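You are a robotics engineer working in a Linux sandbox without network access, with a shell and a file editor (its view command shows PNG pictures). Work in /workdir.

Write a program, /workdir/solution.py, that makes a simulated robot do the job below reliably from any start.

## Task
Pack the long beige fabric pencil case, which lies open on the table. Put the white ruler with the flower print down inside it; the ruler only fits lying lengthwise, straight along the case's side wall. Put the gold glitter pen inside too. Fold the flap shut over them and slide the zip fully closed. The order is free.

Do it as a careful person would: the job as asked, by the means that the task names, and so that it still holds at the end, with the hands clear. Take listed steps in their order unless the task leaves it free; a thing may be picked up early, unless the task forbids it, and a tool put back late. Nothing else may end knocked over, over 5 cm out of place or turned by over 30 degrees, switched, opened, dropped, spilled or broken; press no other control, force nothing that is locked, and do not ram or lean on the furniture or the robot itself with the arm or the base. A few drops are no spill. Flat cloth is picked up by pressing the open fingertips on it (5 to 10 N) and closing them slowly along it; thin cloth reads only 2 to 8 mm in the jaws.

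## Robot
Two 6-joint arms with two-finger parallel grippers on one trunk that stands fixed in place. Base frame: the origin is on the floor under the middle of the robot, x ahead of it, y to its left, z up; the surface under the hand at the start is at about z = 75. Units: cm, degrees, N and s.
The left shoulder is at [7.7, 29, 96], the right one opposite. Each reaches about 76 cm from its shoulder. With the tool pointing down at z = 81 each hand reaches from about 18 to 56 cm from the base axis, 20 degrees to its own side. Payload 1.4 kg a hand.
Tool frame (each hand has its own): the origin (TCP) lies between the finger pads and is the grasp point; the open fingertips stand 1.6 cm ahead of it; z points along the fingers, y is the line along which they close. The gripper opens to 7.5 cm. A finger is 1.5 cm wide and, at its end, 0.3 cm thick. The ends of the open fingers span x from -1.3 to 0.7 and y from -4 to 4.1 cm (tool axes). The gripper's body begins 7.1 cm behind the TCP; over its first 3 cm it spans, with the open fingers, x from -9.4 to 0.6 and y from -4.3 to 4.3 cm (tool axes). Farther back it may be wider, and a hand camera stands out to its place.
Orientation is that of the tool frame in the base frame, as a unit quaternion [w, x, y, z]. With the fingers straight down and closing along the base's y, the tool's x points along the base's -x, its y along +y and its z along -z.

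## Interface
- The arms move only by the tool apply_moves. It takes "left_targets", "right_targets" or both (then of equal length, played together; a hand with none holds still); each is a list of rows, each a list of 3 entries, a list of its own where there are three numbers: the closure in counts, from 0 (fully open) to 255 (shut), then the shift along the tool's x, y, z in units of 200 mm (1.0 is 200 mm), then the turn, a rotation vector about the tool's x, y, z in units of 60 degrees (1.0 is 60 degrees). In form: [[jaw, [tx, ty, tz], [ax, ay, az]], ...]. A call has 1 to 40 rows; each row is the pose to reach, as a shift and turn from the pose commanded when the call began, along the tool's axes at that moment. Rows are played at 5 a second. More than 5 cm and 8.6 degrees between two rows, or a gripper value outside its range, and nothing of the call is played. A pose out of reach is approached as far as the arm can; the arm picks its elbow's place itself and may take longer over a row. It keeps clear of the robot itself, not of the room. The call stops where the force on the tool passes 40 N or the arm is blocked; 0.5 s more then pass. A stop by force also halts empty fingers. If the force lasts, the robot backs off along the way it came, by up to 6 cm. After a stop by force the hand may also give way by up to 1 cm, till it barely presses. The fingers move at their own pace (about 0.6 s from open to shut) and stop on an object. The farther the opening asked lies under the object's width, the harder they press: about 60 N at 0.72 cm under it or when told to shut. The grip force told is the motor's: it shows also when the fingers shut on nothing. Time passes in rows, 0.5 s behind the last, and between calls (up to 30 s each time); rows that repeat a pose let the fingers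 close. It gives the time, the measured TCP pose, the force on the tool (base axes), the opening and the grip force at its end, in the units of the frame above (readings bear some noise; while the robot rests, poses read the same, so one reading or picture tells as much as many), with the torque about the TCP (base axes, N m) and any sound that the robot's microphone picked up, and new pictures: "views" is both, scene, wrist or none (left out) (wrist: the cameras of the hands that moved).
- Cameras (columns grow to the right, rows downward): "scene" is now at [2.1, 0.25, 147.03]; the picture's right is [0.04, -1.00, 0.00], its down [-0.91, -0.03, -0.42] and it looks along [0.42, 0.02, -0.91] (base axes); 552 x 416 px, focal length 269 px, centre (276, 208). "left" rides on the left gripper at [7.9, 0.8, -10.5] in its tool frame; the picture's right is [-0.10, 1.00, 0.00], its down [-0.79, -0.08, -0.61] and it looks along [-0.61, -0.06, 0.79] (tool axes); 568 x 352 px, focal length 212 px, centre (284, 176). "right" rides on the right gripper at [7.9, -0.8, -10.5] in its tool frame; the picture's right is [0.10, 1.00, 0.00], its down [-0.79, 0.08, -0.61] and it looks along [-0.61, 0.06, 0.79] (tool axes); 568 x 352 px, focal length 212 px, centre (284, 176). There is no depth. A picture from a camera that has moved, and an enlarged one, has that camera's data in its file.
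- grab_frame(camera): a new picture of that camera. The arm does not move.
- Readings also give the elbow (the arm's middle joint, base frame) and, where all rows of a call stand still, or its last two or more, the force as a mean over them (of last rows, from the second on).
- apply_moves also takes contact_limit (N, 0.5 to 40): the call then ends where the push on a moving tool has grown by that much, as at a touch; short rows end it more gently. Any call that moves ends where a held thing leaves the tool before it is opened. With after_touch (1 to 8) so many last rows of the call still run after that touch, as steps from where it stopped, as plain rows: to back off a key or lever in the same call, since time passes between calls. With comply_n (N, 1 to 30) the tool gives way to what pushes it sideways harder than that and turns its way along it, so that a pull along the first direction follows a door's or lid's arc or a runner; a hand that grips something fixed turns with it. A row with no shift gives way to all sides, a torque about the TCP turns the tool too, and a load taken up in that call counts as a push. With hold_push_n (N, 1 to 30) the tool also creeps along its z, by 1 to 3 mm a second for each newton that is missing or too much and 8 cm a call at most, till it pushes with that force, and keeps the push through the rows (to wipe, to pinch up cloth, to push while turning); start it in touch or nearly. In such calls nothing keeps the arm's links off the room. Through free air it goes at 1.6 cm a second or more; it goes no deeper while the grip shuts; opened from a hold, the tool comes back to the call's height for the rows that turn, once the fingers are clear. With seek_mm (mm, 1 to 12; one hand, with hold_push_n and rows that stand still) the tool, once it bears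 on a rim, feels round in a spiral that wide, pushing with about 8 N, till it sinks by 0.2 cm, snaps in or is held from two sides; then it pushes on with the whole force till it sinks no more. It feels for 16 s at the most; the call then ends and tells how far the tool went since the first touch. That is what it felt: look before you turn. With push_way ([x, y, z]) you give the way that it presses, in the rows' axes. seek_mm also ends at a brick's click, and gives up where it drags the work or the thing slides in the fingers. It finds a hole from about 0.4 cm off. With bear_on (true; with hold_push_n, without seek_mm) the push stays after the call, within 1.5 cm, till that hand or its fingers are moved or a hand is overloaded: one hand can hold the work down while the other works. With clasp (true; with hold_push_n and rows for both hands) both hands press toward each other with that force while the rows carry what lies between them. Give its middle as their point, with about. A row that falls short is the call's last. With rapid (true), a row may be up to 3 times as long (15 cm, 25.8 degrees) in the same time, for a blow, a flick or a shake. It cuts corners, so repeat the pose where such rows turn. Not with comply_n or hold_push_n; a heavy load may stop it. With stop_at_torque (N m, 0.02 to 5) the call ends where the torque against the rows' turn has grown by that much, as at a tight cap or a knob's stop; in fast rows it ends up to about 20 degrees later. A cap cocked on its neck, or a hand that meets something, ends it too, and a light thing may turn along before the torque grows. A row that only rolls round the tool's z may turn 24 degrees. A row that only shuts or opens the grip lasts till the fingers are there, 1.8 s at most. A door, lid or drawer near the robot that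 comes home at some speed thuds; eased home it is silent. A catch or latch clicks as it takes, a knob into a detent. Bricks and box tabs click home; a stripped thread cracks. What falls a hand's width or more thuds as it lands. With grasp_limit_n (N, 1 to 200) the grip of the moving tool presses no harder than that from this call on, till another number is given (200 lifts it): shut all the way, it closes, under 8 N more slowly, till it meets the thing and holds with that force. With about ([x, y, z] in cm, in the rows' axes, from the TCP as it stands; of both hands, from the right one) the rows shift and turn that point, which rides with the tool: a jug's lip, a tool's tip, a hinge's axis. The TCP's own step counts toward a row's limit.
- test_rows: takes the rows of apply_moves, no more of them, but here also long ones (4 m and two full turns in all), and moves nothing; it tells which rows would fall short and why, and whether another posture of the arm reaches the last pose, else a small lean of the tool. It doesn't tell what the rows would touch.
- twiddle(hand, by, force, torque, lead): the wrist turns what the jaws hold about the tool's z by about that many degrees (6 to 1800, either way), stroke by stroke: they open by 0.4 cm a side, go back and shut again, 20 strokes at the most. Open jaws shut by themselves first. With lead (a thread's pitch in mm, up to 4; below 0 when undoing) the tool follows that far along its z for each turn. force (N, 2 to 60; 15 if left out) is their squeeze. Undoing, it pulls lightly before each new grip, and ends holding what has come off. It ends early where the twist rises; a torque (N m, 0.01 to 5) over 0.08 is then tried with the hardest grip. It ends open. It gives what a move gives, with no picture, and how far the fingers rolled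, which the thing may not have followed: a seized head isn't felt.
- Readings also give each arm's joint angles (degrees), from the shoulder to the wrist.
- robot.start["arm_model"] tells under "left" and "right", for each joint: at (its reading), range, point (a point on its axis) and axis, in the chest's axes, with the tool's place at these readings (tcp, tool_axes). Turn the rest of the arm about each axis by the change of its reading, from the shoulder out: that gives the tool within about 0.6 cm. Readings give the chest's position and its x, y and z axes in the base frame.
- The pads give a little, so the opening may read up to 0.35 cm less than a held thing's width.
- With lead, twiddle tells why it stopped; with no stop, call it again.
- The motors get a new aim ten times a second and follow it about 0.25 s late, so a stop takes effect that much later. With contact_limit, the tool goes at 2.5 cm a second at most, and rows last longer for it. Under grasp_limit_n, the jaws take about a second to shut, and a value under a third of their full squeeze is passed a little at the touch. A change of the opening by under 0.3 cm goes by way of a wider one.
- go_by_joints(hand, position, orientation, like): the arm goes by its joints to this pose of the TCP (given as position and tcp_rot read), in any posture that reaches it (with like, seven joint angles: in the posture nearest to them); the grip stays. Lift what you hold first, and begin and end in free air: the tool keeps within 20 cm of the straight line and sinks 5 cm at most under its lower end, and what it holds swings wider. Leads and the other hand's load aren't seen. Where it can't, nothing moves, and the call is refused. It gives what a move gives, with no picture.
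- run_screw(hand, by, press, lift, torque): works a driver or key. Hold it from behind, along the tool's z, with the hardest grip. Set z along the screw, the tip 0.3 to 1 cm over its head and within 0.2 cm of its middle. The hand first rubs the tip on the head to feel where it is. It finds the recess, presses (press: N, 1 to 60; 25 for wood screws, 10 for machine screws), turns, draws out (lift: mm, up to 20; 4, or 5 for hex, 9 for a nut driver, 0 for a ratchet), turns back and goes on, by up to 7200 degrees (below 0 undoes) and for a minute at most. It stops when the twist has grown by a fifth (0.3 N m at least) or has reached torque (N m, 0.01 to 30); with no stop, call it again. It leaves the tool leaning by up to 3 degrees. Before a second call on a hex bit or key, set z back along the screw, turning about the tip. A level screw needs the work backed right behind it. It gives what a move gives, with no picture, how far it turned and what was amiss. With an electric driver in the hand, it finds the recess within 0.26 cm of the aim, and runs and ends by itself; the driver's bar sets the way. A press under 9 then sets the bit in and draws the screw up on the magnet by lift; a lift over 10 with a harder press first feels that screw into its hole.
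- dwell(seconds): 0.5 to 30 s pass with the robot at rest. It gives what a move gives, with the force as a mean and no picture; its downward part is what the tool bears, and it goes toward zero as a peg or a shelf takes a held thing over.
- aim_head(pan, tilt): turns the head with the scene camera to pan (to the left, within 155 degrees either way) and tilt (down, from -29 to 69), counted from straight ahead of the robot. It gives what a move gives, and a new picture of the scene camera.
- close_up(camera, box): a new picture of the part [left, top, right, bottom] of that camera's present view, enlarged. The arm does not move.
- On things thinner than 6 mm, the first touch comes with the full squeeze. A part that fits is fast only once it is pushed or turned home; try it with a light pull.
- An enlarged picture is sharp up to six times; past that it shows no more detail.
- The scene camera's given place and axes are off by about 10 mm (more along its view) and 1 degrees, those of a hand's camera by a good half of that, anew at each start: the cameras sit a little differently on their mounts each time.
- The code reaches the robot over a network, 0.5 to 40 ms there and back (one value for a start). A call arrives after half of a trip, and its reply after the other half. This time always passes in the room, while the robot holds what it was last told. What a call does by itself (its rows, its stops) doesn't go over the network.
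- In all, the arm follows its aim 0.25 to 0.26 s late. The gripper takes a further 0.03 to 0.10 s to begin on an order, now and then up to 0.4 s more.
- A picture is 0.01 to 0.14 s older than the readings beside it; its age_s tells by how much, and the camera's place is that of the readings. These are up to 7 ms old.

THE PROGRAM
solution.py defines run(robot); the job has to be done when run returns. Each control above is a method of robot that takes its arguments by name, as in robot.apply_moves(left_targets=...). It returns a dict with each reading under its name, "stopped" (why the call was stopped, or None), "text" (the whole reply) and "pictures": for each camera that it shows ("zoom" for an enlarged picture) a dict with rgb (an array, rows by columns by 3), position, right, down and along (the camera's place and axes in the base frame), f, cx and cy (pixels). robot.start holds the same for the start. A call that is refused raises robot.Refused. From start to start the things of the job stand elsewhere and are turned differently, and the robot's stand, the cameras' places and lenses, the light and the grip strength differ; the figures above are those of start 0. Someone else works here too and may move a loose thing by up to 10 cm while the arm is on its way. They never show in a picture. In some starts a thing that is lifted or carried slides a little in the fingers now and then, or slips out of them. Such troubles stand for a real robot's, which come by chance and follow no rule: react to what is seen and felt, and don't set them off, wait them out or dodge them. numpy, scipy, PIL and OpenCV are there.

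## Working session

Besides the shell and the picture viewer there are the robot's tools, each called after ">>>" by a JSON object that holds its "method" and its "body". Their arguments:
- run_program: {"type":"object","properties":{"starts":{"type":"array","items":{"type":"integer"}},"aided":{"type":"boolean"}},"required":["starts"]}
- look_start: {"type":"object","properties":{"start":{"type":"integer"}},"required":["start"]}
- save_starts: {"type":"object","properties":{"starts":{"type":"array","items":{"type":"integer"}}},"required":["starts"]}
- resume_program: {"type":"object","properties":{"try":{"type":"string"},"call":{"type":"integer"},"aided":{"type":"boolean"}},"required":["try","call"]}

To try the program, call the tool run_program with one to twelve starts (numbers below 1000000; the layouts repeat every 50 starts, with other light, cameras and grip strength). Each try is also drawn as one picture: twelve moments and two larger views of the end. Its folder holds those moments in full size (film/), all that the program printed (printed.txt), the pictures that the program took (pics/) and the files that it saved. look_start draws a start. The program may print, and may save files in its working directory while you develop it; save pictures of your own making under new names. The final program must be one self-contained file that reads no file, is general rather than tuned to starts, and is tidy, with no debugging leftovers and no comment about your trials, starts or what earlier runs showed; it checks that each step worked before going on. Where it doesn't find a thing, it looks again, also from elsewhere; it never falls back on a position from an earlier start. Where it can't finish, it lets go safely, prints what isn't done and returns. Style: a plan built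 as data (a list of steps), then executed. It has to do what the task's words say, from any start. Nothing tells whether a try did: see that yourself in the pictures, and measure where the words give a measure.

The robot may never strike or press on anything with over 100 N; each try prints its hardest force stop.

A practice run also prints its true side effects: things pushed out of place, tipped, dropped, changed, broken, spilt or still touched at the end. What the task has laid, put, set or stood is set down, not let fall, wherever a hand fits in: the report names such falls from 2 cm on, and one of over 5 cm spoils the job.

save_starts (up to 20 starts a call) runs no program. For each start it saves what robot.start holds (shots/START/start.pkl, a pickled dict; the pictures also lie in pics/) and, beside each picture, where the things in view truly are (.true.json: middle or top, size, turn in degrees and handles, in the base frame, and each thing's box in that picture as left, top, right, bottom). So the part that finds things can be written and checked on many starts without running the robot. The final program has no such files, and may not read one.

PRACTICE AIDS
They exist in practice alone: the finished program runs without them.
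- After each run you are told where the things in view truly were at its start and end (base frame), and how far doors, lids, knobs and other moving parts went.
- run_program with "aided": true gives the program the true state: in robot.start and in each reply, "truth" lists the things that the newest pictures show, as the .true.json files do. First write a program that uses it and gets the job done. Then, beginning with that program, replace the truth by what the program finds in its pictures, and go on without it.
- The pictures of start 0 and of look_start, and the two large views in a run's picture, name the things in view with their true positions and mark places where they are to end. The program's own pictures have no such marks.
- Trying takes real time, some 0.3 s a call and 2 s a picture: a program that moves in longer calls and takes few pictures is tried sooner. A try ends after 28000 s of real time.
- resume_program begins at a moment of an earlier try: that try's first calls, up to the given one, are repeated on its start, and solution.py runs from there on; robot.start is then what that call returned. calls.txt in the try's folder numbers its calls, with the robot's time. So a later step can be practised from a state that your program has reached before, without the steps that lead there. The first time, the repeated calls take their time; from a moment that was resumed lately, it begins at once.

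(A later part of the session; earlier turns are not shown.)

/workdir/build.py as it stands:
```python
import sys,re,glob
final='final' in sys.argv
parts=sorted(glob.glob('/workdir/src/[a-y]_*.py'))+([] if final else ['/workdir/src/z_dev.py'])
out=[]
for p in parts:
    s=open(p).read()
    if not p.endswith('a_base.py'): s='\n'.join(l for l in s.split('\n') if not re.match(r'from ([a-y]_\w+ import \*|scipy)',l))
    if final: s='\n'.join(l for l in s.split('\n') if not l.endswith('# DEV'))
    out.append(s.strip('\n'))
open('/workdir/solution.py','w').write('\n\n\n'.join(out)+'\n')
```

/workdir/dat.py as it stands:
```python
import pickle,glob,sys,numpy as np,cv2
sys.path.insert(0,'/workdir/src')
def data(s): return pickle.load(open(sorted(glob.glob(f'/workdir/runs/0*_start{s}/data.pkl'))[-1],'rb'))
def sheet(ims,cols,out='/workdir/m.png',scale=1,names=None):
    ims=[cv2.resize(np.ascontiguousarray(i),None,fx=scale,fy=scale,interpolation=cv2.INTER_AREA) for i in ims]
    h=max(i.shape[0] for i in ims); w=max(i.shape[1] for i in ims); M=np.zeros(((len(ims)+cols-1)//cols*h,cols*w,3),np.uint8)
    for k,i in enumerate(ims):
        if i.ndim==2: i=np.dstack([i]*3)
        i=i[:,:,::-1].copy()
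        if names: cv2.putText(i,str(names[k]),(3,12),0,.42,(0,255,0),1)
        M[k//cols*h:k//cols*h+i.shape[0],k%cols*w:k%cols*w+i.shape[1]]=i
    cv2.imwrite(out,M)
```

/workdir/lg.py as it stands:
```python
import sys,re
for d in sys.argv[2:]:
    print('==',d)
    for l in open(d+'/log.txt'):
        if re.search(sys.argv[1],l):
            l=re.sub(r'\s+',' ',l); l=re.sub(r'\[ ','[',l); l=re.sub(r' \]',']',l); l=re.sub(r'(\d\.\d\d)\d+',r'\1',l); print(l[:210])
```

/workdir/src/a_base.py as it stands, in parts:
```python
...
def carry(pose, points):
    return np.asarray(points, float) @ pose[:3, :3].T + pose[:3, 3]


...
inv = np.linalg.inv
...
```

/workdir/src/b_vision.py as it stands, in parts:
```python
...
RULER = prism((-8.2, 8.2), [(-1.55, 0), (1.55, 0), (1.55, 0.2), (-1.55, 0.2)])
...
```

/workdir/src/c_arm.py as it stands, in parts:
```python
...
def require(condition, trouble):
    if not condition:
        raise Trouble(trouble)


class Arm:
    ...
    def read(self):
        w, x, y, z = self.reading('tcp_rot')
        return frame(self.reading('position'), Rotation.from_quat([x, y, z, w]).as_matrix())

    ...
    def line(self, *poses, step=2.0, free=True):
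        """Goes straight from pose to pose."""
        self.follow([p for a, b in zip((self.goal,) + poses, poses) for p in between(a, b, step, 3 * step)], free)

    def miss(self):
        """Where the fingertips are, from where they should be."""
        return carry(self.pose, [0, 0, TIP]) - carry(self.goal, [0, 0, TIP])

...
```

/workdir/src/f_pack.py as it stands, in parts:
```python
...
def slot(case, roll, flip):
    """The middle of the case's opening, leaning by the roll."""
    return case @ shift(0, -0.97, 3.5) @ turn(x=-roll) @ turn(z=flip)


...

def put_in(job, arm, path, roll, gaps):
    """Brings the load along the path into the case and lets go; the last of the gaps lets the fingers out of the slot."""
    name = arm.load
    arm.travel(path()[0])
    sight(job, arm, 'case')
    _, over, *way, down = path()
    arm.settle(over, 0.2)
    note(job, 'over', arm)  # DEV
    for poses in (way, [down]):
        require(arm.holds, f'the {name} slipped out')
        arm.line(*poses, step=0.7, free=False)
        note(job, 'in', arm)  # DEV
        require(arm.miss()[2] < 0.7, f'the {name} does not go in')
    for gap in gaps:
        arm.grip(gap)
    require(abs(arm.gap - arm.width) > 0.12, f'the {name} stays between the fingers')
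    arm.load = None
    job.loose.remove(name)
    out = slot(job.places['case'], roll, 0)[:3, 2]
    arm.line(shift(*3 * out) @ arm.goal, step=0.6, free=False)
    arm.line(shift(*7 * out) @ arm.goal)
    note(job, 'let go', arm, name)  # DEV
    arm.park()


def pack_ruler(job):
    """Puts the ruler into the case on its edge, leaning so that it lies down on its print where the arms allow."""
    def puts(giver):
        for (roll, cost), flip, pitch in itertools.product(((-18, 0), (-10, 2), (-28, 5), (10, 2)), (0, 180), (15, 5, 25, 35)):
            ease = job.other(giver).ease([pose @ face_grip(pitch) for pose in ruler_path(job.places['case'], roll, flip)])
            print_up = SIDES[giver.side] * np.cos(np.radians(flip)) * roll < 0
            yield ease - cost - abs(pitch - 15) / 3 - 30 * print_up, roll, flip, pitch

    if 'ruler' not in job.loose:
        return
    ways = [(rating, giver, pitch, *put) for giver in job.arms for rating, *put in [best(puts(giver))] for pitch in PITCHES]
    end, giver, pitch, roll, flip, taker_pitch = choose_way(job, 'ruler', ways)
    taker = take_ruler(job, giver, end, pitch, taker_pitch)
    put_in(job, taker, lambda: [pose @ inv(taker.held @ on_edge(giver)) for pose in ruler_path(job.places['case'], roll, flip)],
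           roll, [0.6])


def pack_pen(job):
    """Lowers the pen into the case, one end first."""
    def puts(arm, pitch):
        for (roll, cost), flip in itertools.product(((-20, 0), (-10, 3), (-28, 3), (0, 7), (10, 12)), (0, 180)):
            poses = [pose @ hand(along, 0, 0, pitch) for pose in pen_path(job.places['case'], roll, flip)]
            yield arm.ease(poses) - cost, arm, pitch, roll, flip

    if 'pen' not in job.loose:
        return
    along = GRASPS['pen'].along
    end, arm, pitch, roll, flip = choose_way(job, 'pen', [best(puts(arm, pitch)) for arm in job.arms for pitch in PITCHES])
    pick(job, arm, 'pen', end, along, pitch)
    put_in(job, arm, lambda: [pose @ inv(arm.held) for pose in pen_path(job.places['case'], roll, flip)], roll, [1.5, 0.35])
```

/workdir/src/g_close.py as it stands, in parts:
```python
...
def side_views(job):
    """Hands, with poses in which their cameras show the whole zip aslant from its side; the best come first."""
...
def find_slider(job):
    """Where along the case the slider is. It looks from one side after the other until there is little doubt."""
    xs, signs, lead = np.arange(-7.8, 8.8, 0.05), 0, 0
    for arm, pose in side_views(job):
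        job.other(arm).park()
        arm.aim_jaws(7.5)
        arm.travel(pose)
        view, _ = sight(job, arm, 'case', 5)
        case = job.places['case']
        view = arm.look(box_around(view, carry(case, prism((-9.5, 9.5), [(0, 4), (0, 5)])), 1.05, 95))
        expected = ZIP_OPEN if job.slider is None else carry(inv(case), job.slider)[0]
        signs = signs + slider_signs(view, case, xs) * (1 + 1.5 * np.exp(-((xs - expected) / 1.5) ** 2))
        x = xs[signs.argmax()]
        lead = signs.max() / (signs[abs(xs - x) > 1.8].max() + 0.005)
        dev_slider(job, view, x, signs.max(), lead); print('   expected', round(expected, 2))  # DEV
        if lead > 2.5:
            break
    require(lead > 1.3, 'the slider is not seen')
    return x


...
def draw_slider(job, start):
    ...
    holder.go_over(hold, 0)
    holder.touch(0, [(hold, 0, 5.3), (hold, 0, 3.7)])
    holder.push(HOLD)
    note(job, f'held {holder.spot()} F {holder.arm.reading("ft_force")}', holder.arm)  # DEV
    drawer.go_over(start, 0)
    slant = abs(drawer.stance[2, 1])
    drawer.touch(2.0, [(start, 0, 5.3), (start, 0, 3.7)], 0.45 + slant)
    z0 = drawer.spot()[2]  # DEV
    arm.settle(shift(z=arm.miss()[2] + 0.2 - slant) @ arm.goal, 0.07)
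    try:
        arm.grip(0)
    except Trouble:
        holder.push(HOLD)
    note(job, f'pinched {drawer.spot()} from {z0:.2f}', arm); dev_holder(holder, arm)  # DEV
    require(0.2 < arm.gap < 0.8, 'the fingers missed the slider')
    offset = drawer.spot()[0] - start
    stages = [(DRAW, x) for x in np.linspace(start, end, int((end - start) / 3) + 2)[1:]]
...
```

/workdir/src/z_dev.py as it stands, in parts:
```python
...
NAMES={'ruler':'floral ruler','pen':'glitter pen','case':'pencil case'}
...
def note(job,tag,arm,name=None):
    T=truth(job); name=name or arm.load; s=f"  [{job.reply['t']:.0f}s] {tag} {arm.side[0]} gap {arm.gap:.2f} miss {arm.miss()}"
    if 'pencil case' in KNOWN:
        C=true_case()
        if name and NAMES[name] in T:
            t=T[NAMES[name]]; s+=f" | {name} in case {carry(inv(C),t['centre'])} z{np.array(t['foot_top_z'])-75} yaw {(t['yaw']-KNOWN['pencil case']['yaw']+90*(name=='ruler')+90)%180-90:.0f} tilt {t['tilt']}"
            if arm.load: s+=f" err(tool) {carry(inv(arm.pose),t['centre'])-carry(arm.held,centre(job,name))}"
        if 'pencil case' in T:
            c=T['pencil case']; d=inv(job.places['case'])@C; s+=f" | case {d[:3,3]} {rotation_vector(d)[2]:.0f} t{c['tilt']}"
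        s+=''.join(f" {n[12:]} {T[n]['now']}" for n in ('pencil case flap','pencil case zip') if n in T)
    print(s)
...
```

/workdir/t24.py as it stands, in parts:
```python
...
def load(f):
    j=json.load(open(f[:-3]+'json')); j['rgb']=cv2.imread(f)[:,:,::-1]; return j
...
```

>>> {"method": "run_program", "body": {"starts": [209,212,213,216,221,222,223,224], "aided": true}}

```text
start 209: the program ran to its end; ended at 465 s after 317 calls; force stops 0; side effects: none; picture: runs/033_start209/film.png
truly, at the start (base frame, cm): floral ruler middle [43.4, -2.9, 75.1], turned -7.0 degrees; pencil case top [50.1, 3.3, 75.3], turned 83.0 degrees; glitter pen middle [37.2, -30.9, 75.6], turned 96.0 degrees; pencil case flap middle [53.3, 2.9, 78.9], turned to 110.0 degrees (shut 0.0, open 110.0); key ring middle [51.8, 14.3, 76.9], turned to -0.2 degrees (shut -5.0, open 110.0); pencil case middle [50.1, 3.3, 77.0], turned 83.0 degrees; rubber stamp middle [60.0, 39.0, 78.9], turned -90.0 degrees
truly, at the end (base frame, cm): pencil case top [50.1, 4.2, 75.3], turned 84.0 degrees; pencil case flap middle [51.3, 4.1, 78.7], turned to -0.0 degrees (shut 0.0, open 110.0); pencil case zip middle [50.9, 12.6, 79.5], slid to 0.03 (shut 0.0, open 16.0)
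truly, parts that move: pencil case flap turns from 0 (shut) to 110 (open) degrees: 110 at the start, -0 to 110 on the way, -0 at the end; key ring turns from -5 (shut) to 110 (open) degrees: -0.2 at the start, -4.5 to -0.2 on the way, -4.5 at the end; stapler arm turns from 0 (shut) to 9 (open) degrees: -0 at the start, -0 to -0 on the way, -0 at the end; pencil case zip slides from 0 (shut) to 160 (open) mm: 160 at the start, -0 to 160 on the way, 0.3 at the end; pen button slides from 0 (shut) to 4 (open) mm: -0 at the start, -0 to -0 on the way, -0 at the end; letter scale tare button slides from 0 (shut) to 2 (open) mm: -0 at the start, -0 to -0 on the way, -0 at the end
[312] close_zip: the slider is not seen
[349] close_zip: the slider is not seen

start 212: the program ran to its end; ended at 428 s after 300 calls; force stops 0; side effects: none; picture: runs/033_start212/film.png
truly, at the start (base frame, cm): floral ruler middle [40.7, 25.4, 75.1], turned 121.0 degrees; pencil case top [39.6, 2.6, 75.3], turned -122.0 degrees; glitter pen middle [26.3, -6.5, 75.6], turned 88.0 degrees; pencil case flap middle [36.9, 4.3, 78.9], turned to 110.0 degrees (shut 0.0, open 110.0); key ring middle [33.4, -6.6, 76.9], turned to -0.2 degrees (shut -5.0, open 110.0); pen button middle [26.1, -13.9, 75.5], slid to -0.0 (shut 0.0, open 0.4); pencil case middle [39.6, 2.6, 77.0], turned -122.0 degrees; zebra bookmark middle [58.3, -12.2, 76.5], turned -90.0 degrees; bird bookmark middle [60.2, -6.6, 76.5], turned -90.0 degrees; wrapped craft mat middle [58.1, -23.9, 75.1], turned -91.0 degrees; wrapped notebook middle [62.4, -10.1, 75.8], turned -90.0 degrees; rubber stamp middle [55.0, 49.0, 78.9], turned -90.0 degrees; pencil middle [64.2, -18.4, 75.4], turned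 -180.0 degrees; bear sticky note pack middle [57.6, -33.0, 75.2], turned -90.0 degrees; glue tape roller middle [64.8, -23.3, 75.7], turned -90.0 degrees; stapler arm middle [55.5, 63.8, 79.1], turned to -0.0 degrees (shut 0.0, open 9.0)
truly, at the end (base frame, cm): pencil case top [39.2, 2.3, 75.3], turned -122.0 degrees; pencil case flap middle [38.1, 2.9, 78.7], turned to -0.0 degrees (shut 0.0, open 110.0); pencil case zip middle [34.8, -4.9, 79.5], slid to 0.0 (shut 0.0, open 16.0); clear sticky note pack middle [56.7, -53.0, 75.2], turned -90.0 degrees
truly, parts that move: pencil case flap turns from 0 (shut) to 110 (open) degrees: 110 at the start, -0 to 110 on the way, -0 at the end; key ring turns from -5 (shut) to 110 (open) degrees: -0.2 at the start, -3.6 to -0.2 on the way, -3.6 at the end; pen button slides from 0 (shut) to 4 (open) mm: -0 at the start, -0 to -0 on the way, -0 at the end; stapler arm turns from 0 (shut) to 9 (open) degrees: -0 at the start, -0 to -0 on the way, -0 at the end; pencil case zip slides from 0 (shut) to 160 (open) mm: 160 at the start, -0 to 160 on the way, 0 at the end; letter scale tare button slides from 0 (shut) to 2 (open) mm: -0 at the start, -0 to -0 on the way, -0 at the end
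[99] pack_ruler: the left arm stopped short: stopped in row 4 (left hand): the held thing left the tool; the commande
[186] pack_pen: the pen is not where it was

start 213: the program ran to its end; ended at 340 s after 233 calls; force stops 0; side effects: none; picture: runs/033_start213/film.png
truly, at the start (base frame, cm): floral ruler middle [43.3, 26.9, 75.1], turned -47.0 degrees; pencil case top [38.6, -5.4, 75.3], turned -23.0 degrees; glitter pen middle [39.1, -22.0, 75.6], turned -57.0 degrees; pencil case flap middle [37.3, -8.3, 78.9], turned to 110.0 degrees (shut 0.0, open 110.0); pencil case zip middle [31.7, -2.4, 79.5], slid to 16.0 (shut 0.0, open 16.0); pencil case middle [38.6, -5.4, 77.0], turned -23.0 degrees; zebra bookmark middle [63.3, -17.2, 76.5], turned -90.0 degrees; wrapped craft mat middle [63.1, -28.9, 75.1], turned -91.0 degrees; bird bookmark middle [65.2, -11.6, 76.5], turned -90.0 degrees; bear sticky note pack middle [62.6, -38.0, 75.2], turned -90.0 degrees; wrapped notebook middle [67.4, -15.1, 75.8], turned -90.0 degrees; pencil middle [69.2, -23.4, 75.4], turned -180.0 degrees; glue tape roller middle [69.8, -28.3, 75.7], turned -90.0 degrees
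truly, at the end (base frame, cm): pencil case top [38.4, -5.2, 75.3], turned -25.0 degrees; pencil case flap middle [37.9, -6.3, 78.7], turned to -0.0 degrees (shut 0.0, open 110.0); pencil case zip middle [46.1, -8.7, 79.5], slid to 0.0 (shut 0.0, open 16.0)
truly, parts that move: pencil case flap turns from 0 (shut) to 110 (open) degrees: 110 at the start, -0 to 110 on the way, -0 at the end; pencil case zip slides from 0 (shut) to 160 (open) mm: 160 at the start, -0 to 160 on the way, 0 at the end; stapler arm turns from 0 (shut) to 9 (open) degrees: -0 at the start, -0 to -0 on the way, -0 at the end; pen button slides from 0 (shut) to 4 (open) mm: -0 at the start, -0 to -0 on the way, -0 at the end; key ring turns from -5 (shut) to 110 (open) degrees: -0.2 at the start, -3.6 to -0.2 on the way, -3.6 at the end; letter scale tare button slides from 0 (shut) to 2 (open) mm: -0 at the start, -0 to -0 on the way, -0 at the end

start 216: the program ran to its end; ended at 403 s after 271 calls; force stops 0; side effects: none; picture: runs/033_start216/film.png
truly, at the start (base frame, cm): floral ruler middle [28.5, 24.1, 75.1], turned -58.0 degrees; pencil case top [36.2, 6.5, 75.3], turned -32.0 degrees; glitter pen middle [42.1, -9.3, 75.6], turned -173.0 degrees; pencil case flap middle [34.5, 3.8, 78.9], turned to 110.0 degrees (shut 0.0, open 110.0); pencil case zip middle [29.8, 10.5, 79.5], slid to 16.0 (shut 0.0, open 16.0); pencil case middle [36.2, 6.5, 77.0], turned -32.0 degrees; key ring middle [45.4, 0.3, 76.9], turned to -0.2 degrees (shut -5.0, open 110.0); rubber stamp middle [55.0, 44.0, 78.9], turned -90.0 degrees; zebra bookmark middle [58.3, -17.2, 76.5], turned -90.0 degrees; bird bookmark middle [60.2, -11.6, 76.5], turned -90.0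 degrees; tape dispenser middle [66.0, 11.5, 78.6], turned -4.0 degrees; wrapped notebook middle [62.4, -15.1, 75.8], turned -90.0 degrees; wrapped craft mat middle [58.1, -28.9, 75.1], turned -91.0 degrees
truly, at the end (base frame, cm): floral ruler middle [36.4, 5.6, 75.4], turned -120.0 degrees; pencil case top [36.3, 6.3, 75.3], turned -30.0 degrees; pencil case flap middle [35.7, 5.2, 78.7], turned to 0.3 degrees (shut 0.0, open 110.0); pencil case zip middle [43.6, 2.1, 79.5], slid to 0.0 (shut 0.0, open 16.0); clear sticky note pack middle [56.7, -58.0, 75.2], turned -90.0 degrees; bear sticky note pack middle [57.6, -38.0, 75.2], turned -90.0 degrees; cat index tab pack middle [59.6, -45.7, 75.2], turned -89.0 degrees
truly, parts that move: pencil case flap turns from 0 (shut) to 110 (open) degrees: 110 at the start, -0 to 110 on the way, 0.3 at the end; pencil case zip slides from 0 (shut) to 160 (open) mm: 160 at the start, -0 to 160 on the way, 0 at the end; key ring turns from -5 (shut) to 110 (open) degrees: -0.2 at the start, -3.5 to -0.2 on the way, -3.5 at the end; stapler arm turns from 0 (shut) to 9 (open) degrees: -0 at the start, -0 to -0 on the way, -0 at the end; pen button slides from 0 (shut) to 4 (open) mm: -0 at the start, -0 to -0 on the way, -0 at the end; letter scale tare button slides from 0 (shut) to 2 (open) mm: -0 at the start, -0 to -0 on the way, -0 at the end
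[102] pack_ruler: the left arm stopped short: stopped in row 6 (left hand): the held thing left the tool; the commande

start 221: the program ran to its end; ended at 383 s after 257 calls; force stops 0; side effects: none; picture: runs/033_start221/film.png
truly, at the start (base frame, cm): floral ruler middle [35.8, 31.1, 75.1], turned 6.0 degrees; pencil case top [44.0, 5.8, 75.3], turned -52.0 degrees; glitter pen middle [33.9, -0.4, 75.6], turned -96.0 degrees; pencil case flap middle [41.5, 3.8, 78.9], turned to 110.0 degrees (shut 0.0, open 110.0); pencil case zip middle [39.3, 11.8, 79.5], slid to 16.0 (shut 0.0, open 16.0); pencil case middle [44.0, 5.8, 77.0], turned -52.0 degrees; key ring middle [50.6, -3.1, 76.9], turned to -0.2 degrees (shut -5.0, open 110.0); rubber stamp middle [60.0, 49.0, 78.9], turned -90.0 degrees; zebra bookmark middle [63.3, -12.1, 76.5], turned -90.0 degrees
truly, at the end (base frame, cm): floral ruler middle [43.4, 4.9, 75.4], turned 37.0 degrees; pencil case top [43.7, 5.3, 75.3], turned -53.0 degrees; pencil case flap middle [42.7, 4.6, 78.7], turned to -0.0 degrees (shut 0.0, open 110.0); pencil case zip middle [48.8, -1.4, 79.5], slid to 0.0 (shut 0.0, open 16.0); clear sticky note pack middle [61.7, -53.0, 75.2], turned -90.0 degrees
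truly, parts that move: pencil case flap turns from 0 (shut) to 110 (open) degrees: 110 at the start, -0 to 110 on the way, -0 at the end; pencil case zip slides from 0 (shut) to 160 (open) mm: 160 at the start, -0 to 160 on the way, 0 at the end; key ring turns from -5 (shut) to 110 (open) degrees: -0.2 at the start, -3.7 to -0.2 on the way, -3.7 at the end; pen button slides from 0 (shut) to 4 (open) mm: -0 at the start, -0 to -0 on the way, -0 at the end; letter scale tare button slides from 0 (shut) to 2 (open) mm: -0 at the start, -0 to -0 on the way, -0 at the end; stapler arm turns from 0 (shut) to 9 (open) degrees: -0 at the start, -0 to -0 on the way, -0 at the end

start 222: the program ran to its end; ended at 364 s after 243 calls; force stops 0; side effects: none; picture: runs/033_start222/film.png
truly, at the start (base frame, cm): floral ruler middle [39.8, 26.1, 75.1], turned -137.0 degrees; pencil case top [40.5, -1.8, 75.3], turned 33.0 degrees; glitter pen middle [47.4, -16.4, 75.6], turned -38.0 degrees; pencil case flap middle [42.2, -4.5, 78.9], turned to 110.0 degrees (shut 0.0, open 110.0); pencil case zip middle [34.1, -5.9, 79.5], slid to 16.0 (shut 0.0, open 16.0); pencil case middle [40.5, -1.8, 77.0], turned 33.0 degrees; key ring middle [50.0, 3.9, 76.9], turned to -0.2 degrees (shut -5.0, open 110.0); zebra bookmark middle [63.3, -17.2, 76.5], turned -90.0 degrees; bird bookmark middle [65.2, -11.6, 76.5], turned -90.0 degrees; wrapped craft mat middle [63.1, -28.9, 75.1], turned -91.0 degrees; wrapped notebook middle [67.4, -15.1, 75.8], turned -90.0 degrees
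truly, at the end (base frame, cm): pencil case top [40.1, -1.6, 75.3], turned 33.0 degrees; pencil case flap middle [40.8, -2.6, 78.7], turned to -0.0 degrees (shut 0.0, open 110.0); pencil case zip middle [47.2, 3.1, 79.5], slid to 0.0 (shut 0.0, open 16.0)
truly, parts that move: pencil case flap turns from 0 (shut) to 110 (open) degrees: 110 at the start, -0 to 110 on the way, -0 at the end; pencil case zip slides from 0 (shut) to 160 (open) mm: 160 at the start, -0 to 160 on the way, 0 at the end; key ring turns from -5 (shut) to 110 (open) degrees: -0.2 at the start, -3.3 to -0.2 on the way, -3.3 at the end; stapler arm turns from 0 (shut) to 9 (open) degrees: -0 at the start, -0 to -0 on the way, -0 at the end; pen button slides from 0 (shut) to 4 (open) mm: -0 at the start, -0 to -0 on the way, -0 at the end; letter scale tare button slides from 0 (shut) to 2 (open) mm: -0 at the start, -0 to -0 on the way, -0 at the end

start 223: the program ran to its end; ended at 415 s after 283 calls; force stops 0; side effects: none; picture: runs/033_start223/film.png
truly, at the start (base frame, cm): floral ruler middle [39.8, 26.4, 75.1], turned -94.0 degrees; pencil case top [46.5, 2.5, 75.3], turned -166.0 degrees; glitter pen middle [52.7, -18.0, 75.6], turned -105.0 degrees; pencil case flap middle [45.7, 5.6, 78.9], turned to 110.0 degrees (shut 0.0, open 110.0); key ring middle [35.7, 0.1, 76.9], turned to -0.2 degrees (shut -5.0, open 110.0); pencil case middle [46.5, 2.5, 77.0], turned -166.0 degrees
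truly, at the end (base frame, cm): floral ruler middle [45.7, 3.2, 75.4], turned -73.0 degrees; pencil case top [45.5, 3.6, 75.3], turned -163.0 degrees; pencil case flap middle [45.1, 4.8, 78.7], turned to -0.0 degrees (shut 0.0, open 110.0); pencil case zip middle [37.5, 1.1, 79.5], slid to 0.0 (shut 0.0, open 16.0)
truly, parts that move: pencil case flap turns from 0 (shut) to 110 (open) degrees: 110 at the start, -0 to 110 on the way, -0 at the end; key ring turns from -5 (shut) to 110 (open) degrees: -0.2 at the start, -4.9 to -0.2 on the way, -4.9 at the end; stapler arm turns from 0 (shut) to 9 (open) degrees: -0 at the start, -0 to -0 on the way, -0 at the end; pencil case zip slides from 0 (shut) to 160 (open) mm: 160 at the start, -0 to 160 on the way, 0 at the end; pen button slides from 0 (shut) to 4 (open) mm: -0 at the start, -0 to -0 on the way, -0 at the end; letter scale tare button slides from 0 (shut) to 2 (open) mm: -0 at the start, -0 to -0 on the way, -0 at the end
[304] close_zip: the fingers missed the slider

start 224: the program ran to its end; ended at 349 s after 239 calls; force stops 0; side effects: none; picture: runs/033_start224/film.png
truly, at the start (base frame, cm): floral ruler middle [48.0, 17.8, 75.1], turned -173.0 degrees; pencil case top [48.0, -5.2, 75.3], turned -159.0 degrees; glitter pen middle [42.1, -28.3, 75.6], turned 102.0 degrees; pencil case flap middle [46.9, -2.2, 78.9], turned to 110.0 degrees (shut 0.0, open 110.0); key ring middle [37.5, -8.8, 76.9], turned to -0.2 degrees (shut -5.0, open 110.0); pencil case middle [48.0, -5.2, 77.0], turned -159.0 degrees; rubber stamp middle [60.0, 39.0, 78.9], turned -90.0 degrees; stapler arm middle [60.5, 53.8, 79.1], turned to -0.0 degrees (shut 0.0, open 9.0); stapler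 middle [60.5, 54.0, 76.6], turned -84.0 degrees; zebra bookmark middle [63.3, -22.2, 76.5], turned -90.0 degrees
truly, at the end (base frame, cm): floral ruler middle [47.1, -4.5, 75.4], turned 110.0 degrees; pencil case top [47.3, -5.0, 75.3], turned -160.0 degrees; pencil case flap middle [46.8, -3.8, 78.7], turned to -0.0 degrees (shut 0.0, open 110.0); pencil case zip middle [39.3, -7.8, 79.5], slid to 0.0 (shut 0.0, open 16.0)
truly, parts that move: pencil case flap turns from 0 (shut) to 110 (open) degrees: 110 at the start, -0 to 110 on the way, -0 at the end; key ring turns from -5 (shut) to 110 (open) degrees: -0.2 at the start, -4.3 to -0.2 on the way, -4.3 at the end; stapler arm turns from 0 (shut) to 9 (open) degrees: -0 at the start, -0 to -0 on the way, -0 at the end; pencil case zip slides from 0 (shut) to 160 (open) mm: 160 at the start, -0 to 160 on the way, 0 at the end; pen button slides from 0 (shut) to 4 (open) mm: -0 at the start, -0 to -0 on the way, -0 at the end
```

```bash
cd /workdir && python lg.py 'slider|Trying|pinched|stretch' runs/033_start209 runs/033_start223 | cut -c1-170; python lg.py 'let go' runs/033_start2* | sed 's/miss \[[^]]*\] //' | cut -c1-120
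```

```text
== runs/033_start209
 slider -7.15 true -7.45 sign 0.06 2.49 
 slider -7.15 true -7.45 sign 0.17 3.60 
stretch -7.2 0.5 hold 7.6 room 3.0 right 0 [lean -40 -0 cam 180] holder 18 [lean 14 14 cam 102] 
 [273s] pinched [-7.01 0.02 4.18] from 3.82 r gap 0.46 miss [-0.01 0.04 0.16] | case [-0.82 1.36 0.1] -1 t0 flap -0.0 zip 16.0 
 slider 0.45 true 0.24 sign 0.04 2.17 
 slider 0.45 true 0.24 sign 0.07 1.85 
 slider 0.30 true 0.24 sign 0.17 1.11 
Trying to close the zip: the slider is not seen 
 slider 0.45 true 0.24 sign 0.03 1.51 
 slider 0.45 true 0.24 sign 0.06 1.53 
 slider 0.35 true 0.24 sign 0.16 1.04 
Trying to close the zip: the slider is not seen 
 slider 0.40 true 0.24 sign 0.03 1.14 
 slider 0.45 true 0.24 sign 0.11 1.78 
 slider 0.35 true 0.24 sign 0.20 1.31 
stretch 0.3 9.0 hold -7.6 room 2.6 left 8 [lean 10 -0 cam 180] holder 15 [lean -29 15 cam 43] 
 [427s] pinched [0.31 -0.02 4.34] from 4.20 l gap 0.39 miss [0.02 -0.05 -0.06] | case [-0.41 1.05 0.08] -0 t0 flap -0.0 zip 8.33 
 slider 8.60 true 8.52 sign 0.12 8.70 
== runs/033_start223
 slider -7.25 true -7.45 sign 0.24 17.94 
stretch -7.3 0.5 hold 7.6 room 2.8 left -9 [lean 11 -24 cam 4] holder 15 [lean 15 29 cam -21] 
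 [247s] pinched [-7.28 0.06 4.24] from 4.40 l gap 0.45 miss [0.03 -0.02 0.05] | case [0.91 0.21 0.09] 4 t0 flap -0.0 zip 16.0 
 slider 0.65 true 0.63 sign 0.09 5.71 
stretch 0.6 9.0 hold -7.6 room 3.0 right 10 [lean 20 -0 cam -0] holder 4 [lean 0 -56 cam 0] 
 [304s] pinched [0.48 -0. 4.33] from 3.99 r gap 0.00 miss [0.14 0.03 0.14] | case [0.31 -0.03 -0.06] 3 t0 flap -0.0 zip 7.92 
Trying to close the zip: the fingers missed the slider 
 slider 0.75 true 0.63 sign 0.10 6.67 
stretch 0.7 9.0 hold -7.6 room 3.0 right 10 [lean 20 -0 cam -0] holder 4 [lean 0 -56 cam 0] 
 [363s] pinched [0.75 0.16 4.13] from 3.94 r gap 0.38 miss [0.02 -0.17 -0.01] | case [0.57 -0.28 0.06] 2 t0 flap -0.0 zip 7.93 
 slider -7.35 true 8.55 sign 0.01 0.91 
 slider 8.30 true 8.55 sign 0.08 3.68 
== runs/033_start209
 [138s] let go l gap 0.57 | ruler in case [0.2 0.02 0.4] z[0.3 0.5] yaw -1 tilt 180 | case [-0.41 1.33 0.09] -0 t0 flap 
 [182s] let go r gap 0.46 | pen in case [0.4 -0.96 1.1] z[0.5 1.7] yaw -1 tilt 0 | case [-0.82 1.23 0.22] -1 t0 flap 110
== runs/033_start212
 [173s] let go r gap 0.55 | ruler in case [0.11 -1.11 1.6] z[0.3 3.] yaw 0 tilt 124 | case [0.07 0.52 -0.04] -0 t0 flap 
 [237s] let go l gap 0.26 | pen in case [-0.02 1.17 0.8] z[0.3 1.4] yaw 1 tilt 90 | case [0.2 0.5 -0.03] 0 t0 flap 110.0
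== runs/033_start213
 [132s] let go r gap 0.68 | ruler in case [-0.35 -0.92 1.8] z[0.3 3.4] yaw 1 tilt 90 | case [-0.14 0.44 0.15] 1 t0 flap 
 [170s] let go r gap 0.30 | pen in case [1.34 -0.26 1.1] z[0.5 1.7] yaw 2 tilt 0 | case [-0.07 0.55 0.1] 3 t0 flap 110.0
== runs/033_start216
 [175s] let go r gap 0.70 | ruler in case [0.28 -1.01 1.5] z[0.3 2.8] yaw 0 tilt 130 | case [-0.35 0.59 0.16] 1 t0 flap 
 [217s] let go r gap 0.31 | pen in case [-0.26 1.59 0.9] z[0.1 1.7] yaw 0 tilt 45 | case [-0.22 0.82 0.1] 1 t0 flap 110.
== runs/033_start221
 [145s] let go r gap 0.58 | ruler in case [0.13 -0.48 0.4] z[0.3 0.5] yaw -1 tilt 180 | case [-0.14 0.13 -0.12] 0 t0 fla
 [189s] let go r gap 0.24 | pen in case [0.03 1.5 0.9] z[0.1 1.7] yaw -1 tilt 173 | case [0.45 0.45 -0.07] 1 t0 flap 110
== runs/033_start222
 [132s] let go r gap 0.67 | ruler in case [-0.17 0.47 0.4] z[0.3 0.5] yaw 0 tilt 180 | case [1. -0.76 0.05] 0 t0 flap 11
 [166s] let go r gap 0.31 | pen in case [1.64 -0.23 1.1] z[0.5 1.7] yaw -1 tilt 0 | case [1.23 -0.92 -0.01] 0 t0 flap 11
== runs/033_start223
 [132s] let go r gap 0.56 | ruler in case [-0.07 -1.12 1.8] z[0.3 3.4] yaw -4 tilt 90 | case [0.91 -0.05 0.05] 3 t0 flap
 [169s] let go r gap 0.51 | pen in case [-0.36 -1.46 0.9] z[0.3 1.5] yaw 1 tilt 0 | case [0.61 -0.04 0.04] 3 t0 flap 110
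== runs/033_start224
 [142s] let go r gap 0.70 | ruler in case [0.03 -1.39 1.8] z[0.3 3.3] yaw 2 tilt 107 | case [0.92 0.99 0.05] -1 t0 flap 
 [177s] let go r gap 0.52 | pen in case [0.05 0.73 0.8] z[0.3 1.4] yaw 0 tilt 90 | case [0.65 1.21 -0.05] -1 t0 flap 110
```

```bash
cd /workdir && cat > sl.py <<'E'
from dat import *
from b_vision import *
L=[e for e in pickle.load(open(sys.argv[1]+'/log.pkl','rb')) if e['kind']=='slider']
ims=[]
for k in map(int,sys.argv[2:]):
    e=L[k]; im=e['rgb'].copy()
    def px(x,z=4.65):
        p=carry(inv(e['cam'])@e['pose'],[x,0,z]); u=p[:2]/p[2]*e['f']+e['centre']; return int(u[0]),int(u[1])
    cv2.line(im,px(-8),px(9),(0,200,255),1)
    for x,c in ((e['x'],(255,0,0)),(8.55-e['zip'],(0,255,0))): cv2.circle(im,px(x),4,c,1)
    ims.append(im[50:310])
sheet(ims,2)
E
python sl.py runs/033_start209 0 1 2 3 4 5
```

```text
(no output)
```

View /workdir/m.png

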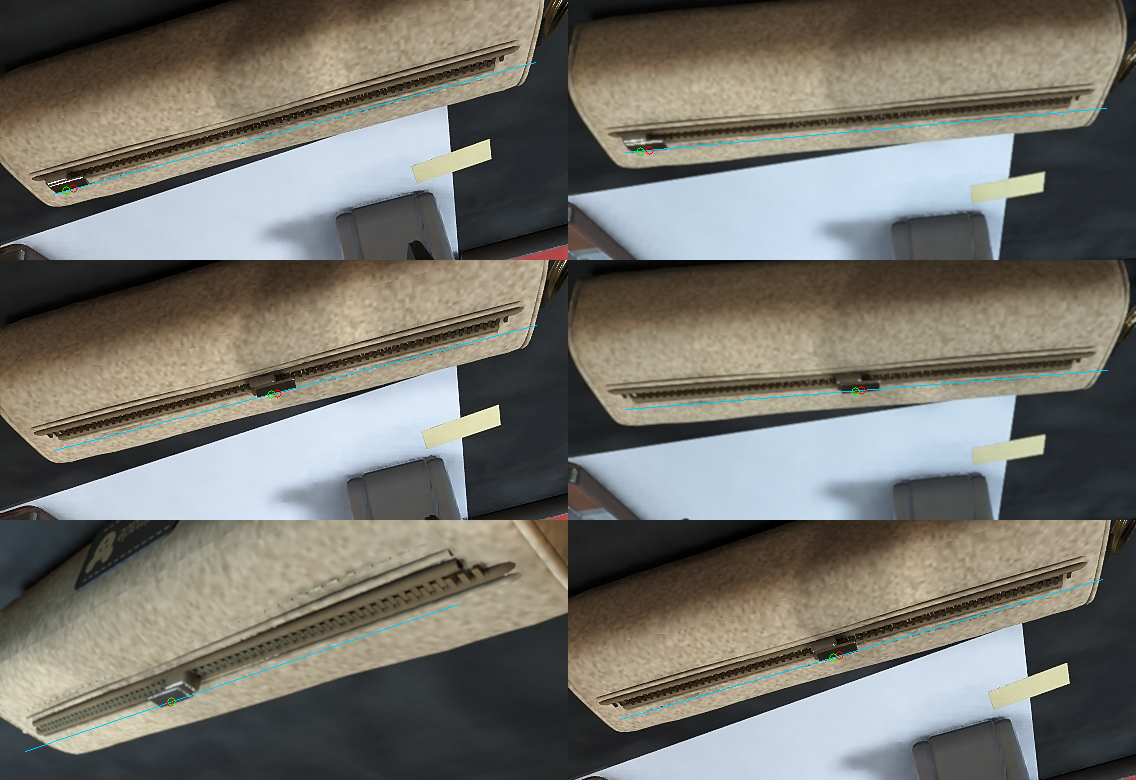

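```bash
cd /workdir && grep -h "ruler plan" runs/033_start21[236]/log.txt runs/033_start22[34]/log.txt; python - <<'E'
def sub(p,a,b):
    s=open(p).read(); assert s.count(a)==1,(p,a,s.count(a)); open(p,'w').write(s.replace(a,b))
sub('src/f_pack.py',"""def put_in(job, arm, path, roll, gaps):
    \"\"\"Brings the load along the path into the case and lets go; the last of the gaps lets the fingers out of the slot.\"\"\"
""","""def put_in(job, arm, path, gaps, lean):
    \"\"\"Brings the load along the path into the case and sets the jaws to the gaps; they come out along the lean.\"\"\"
""")
sub('src/f_pack.py',"slot(job.places['case'], roll, 0)[:3, 2]","slot(job.places['case'], lean, 0)[:3, 2]")
sub('src/f_pack.py',"roll, [0.6])","[0.65], np.sign(roll) * max(abs(roll), 23))")
sub('src/f_pack.py',"roll, [1.5, 0.35])","[1.5, 0.35], roll)")
sub('src/g_close.py',"require(lead > 1.3, 'the slider is not seen')","require(lead > (1 if abs(x - expected) < 1 else 1.5), 'the slider is not seen')")
sub('src/g_close.py',"""    xs, signs, lead = np.arange(-7.8, 8.8, 0.05), 0, 0
    for arm, pose in side_views(job):
""","""    xs, signs, views = np.arange(-7.8, 8.8, 0.05), 0, side_views(job)
    require(views, 'neither hand can get a view of the zip')
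    for arm, pose in views:
""")
sub('src/g_close.py',"arm.miss()[2] + 0.2 - slant","arm.miss()[2] + 0.13 - slant")
sub('src/z_dev.py',"""            if arm.load: s+=""","""            if tag=='let go' and name=='pen' and NAMES['ruler'] in T: s+=f" RULER tilt {T[NAMES['ruler']]['tilt']}"
            if arm.load: s+=""")
E
python build.py
```

```text
ruler plan 39 0 left (0, -18, 180, 15)
ruler plan 39 0 left (0, -18, 180, 15)
ruler plan 35 0 left (0, 10, 0, 15)
ruler plan 11 0 left (-10, -18, 180, 5)
ruler plan 10 0 left (-10, -18, 180, 5)
ruler plan 38 180 left (0, -10, 180, 15)
ruler plan 37 180 left (0, -18, 180, 15)
```

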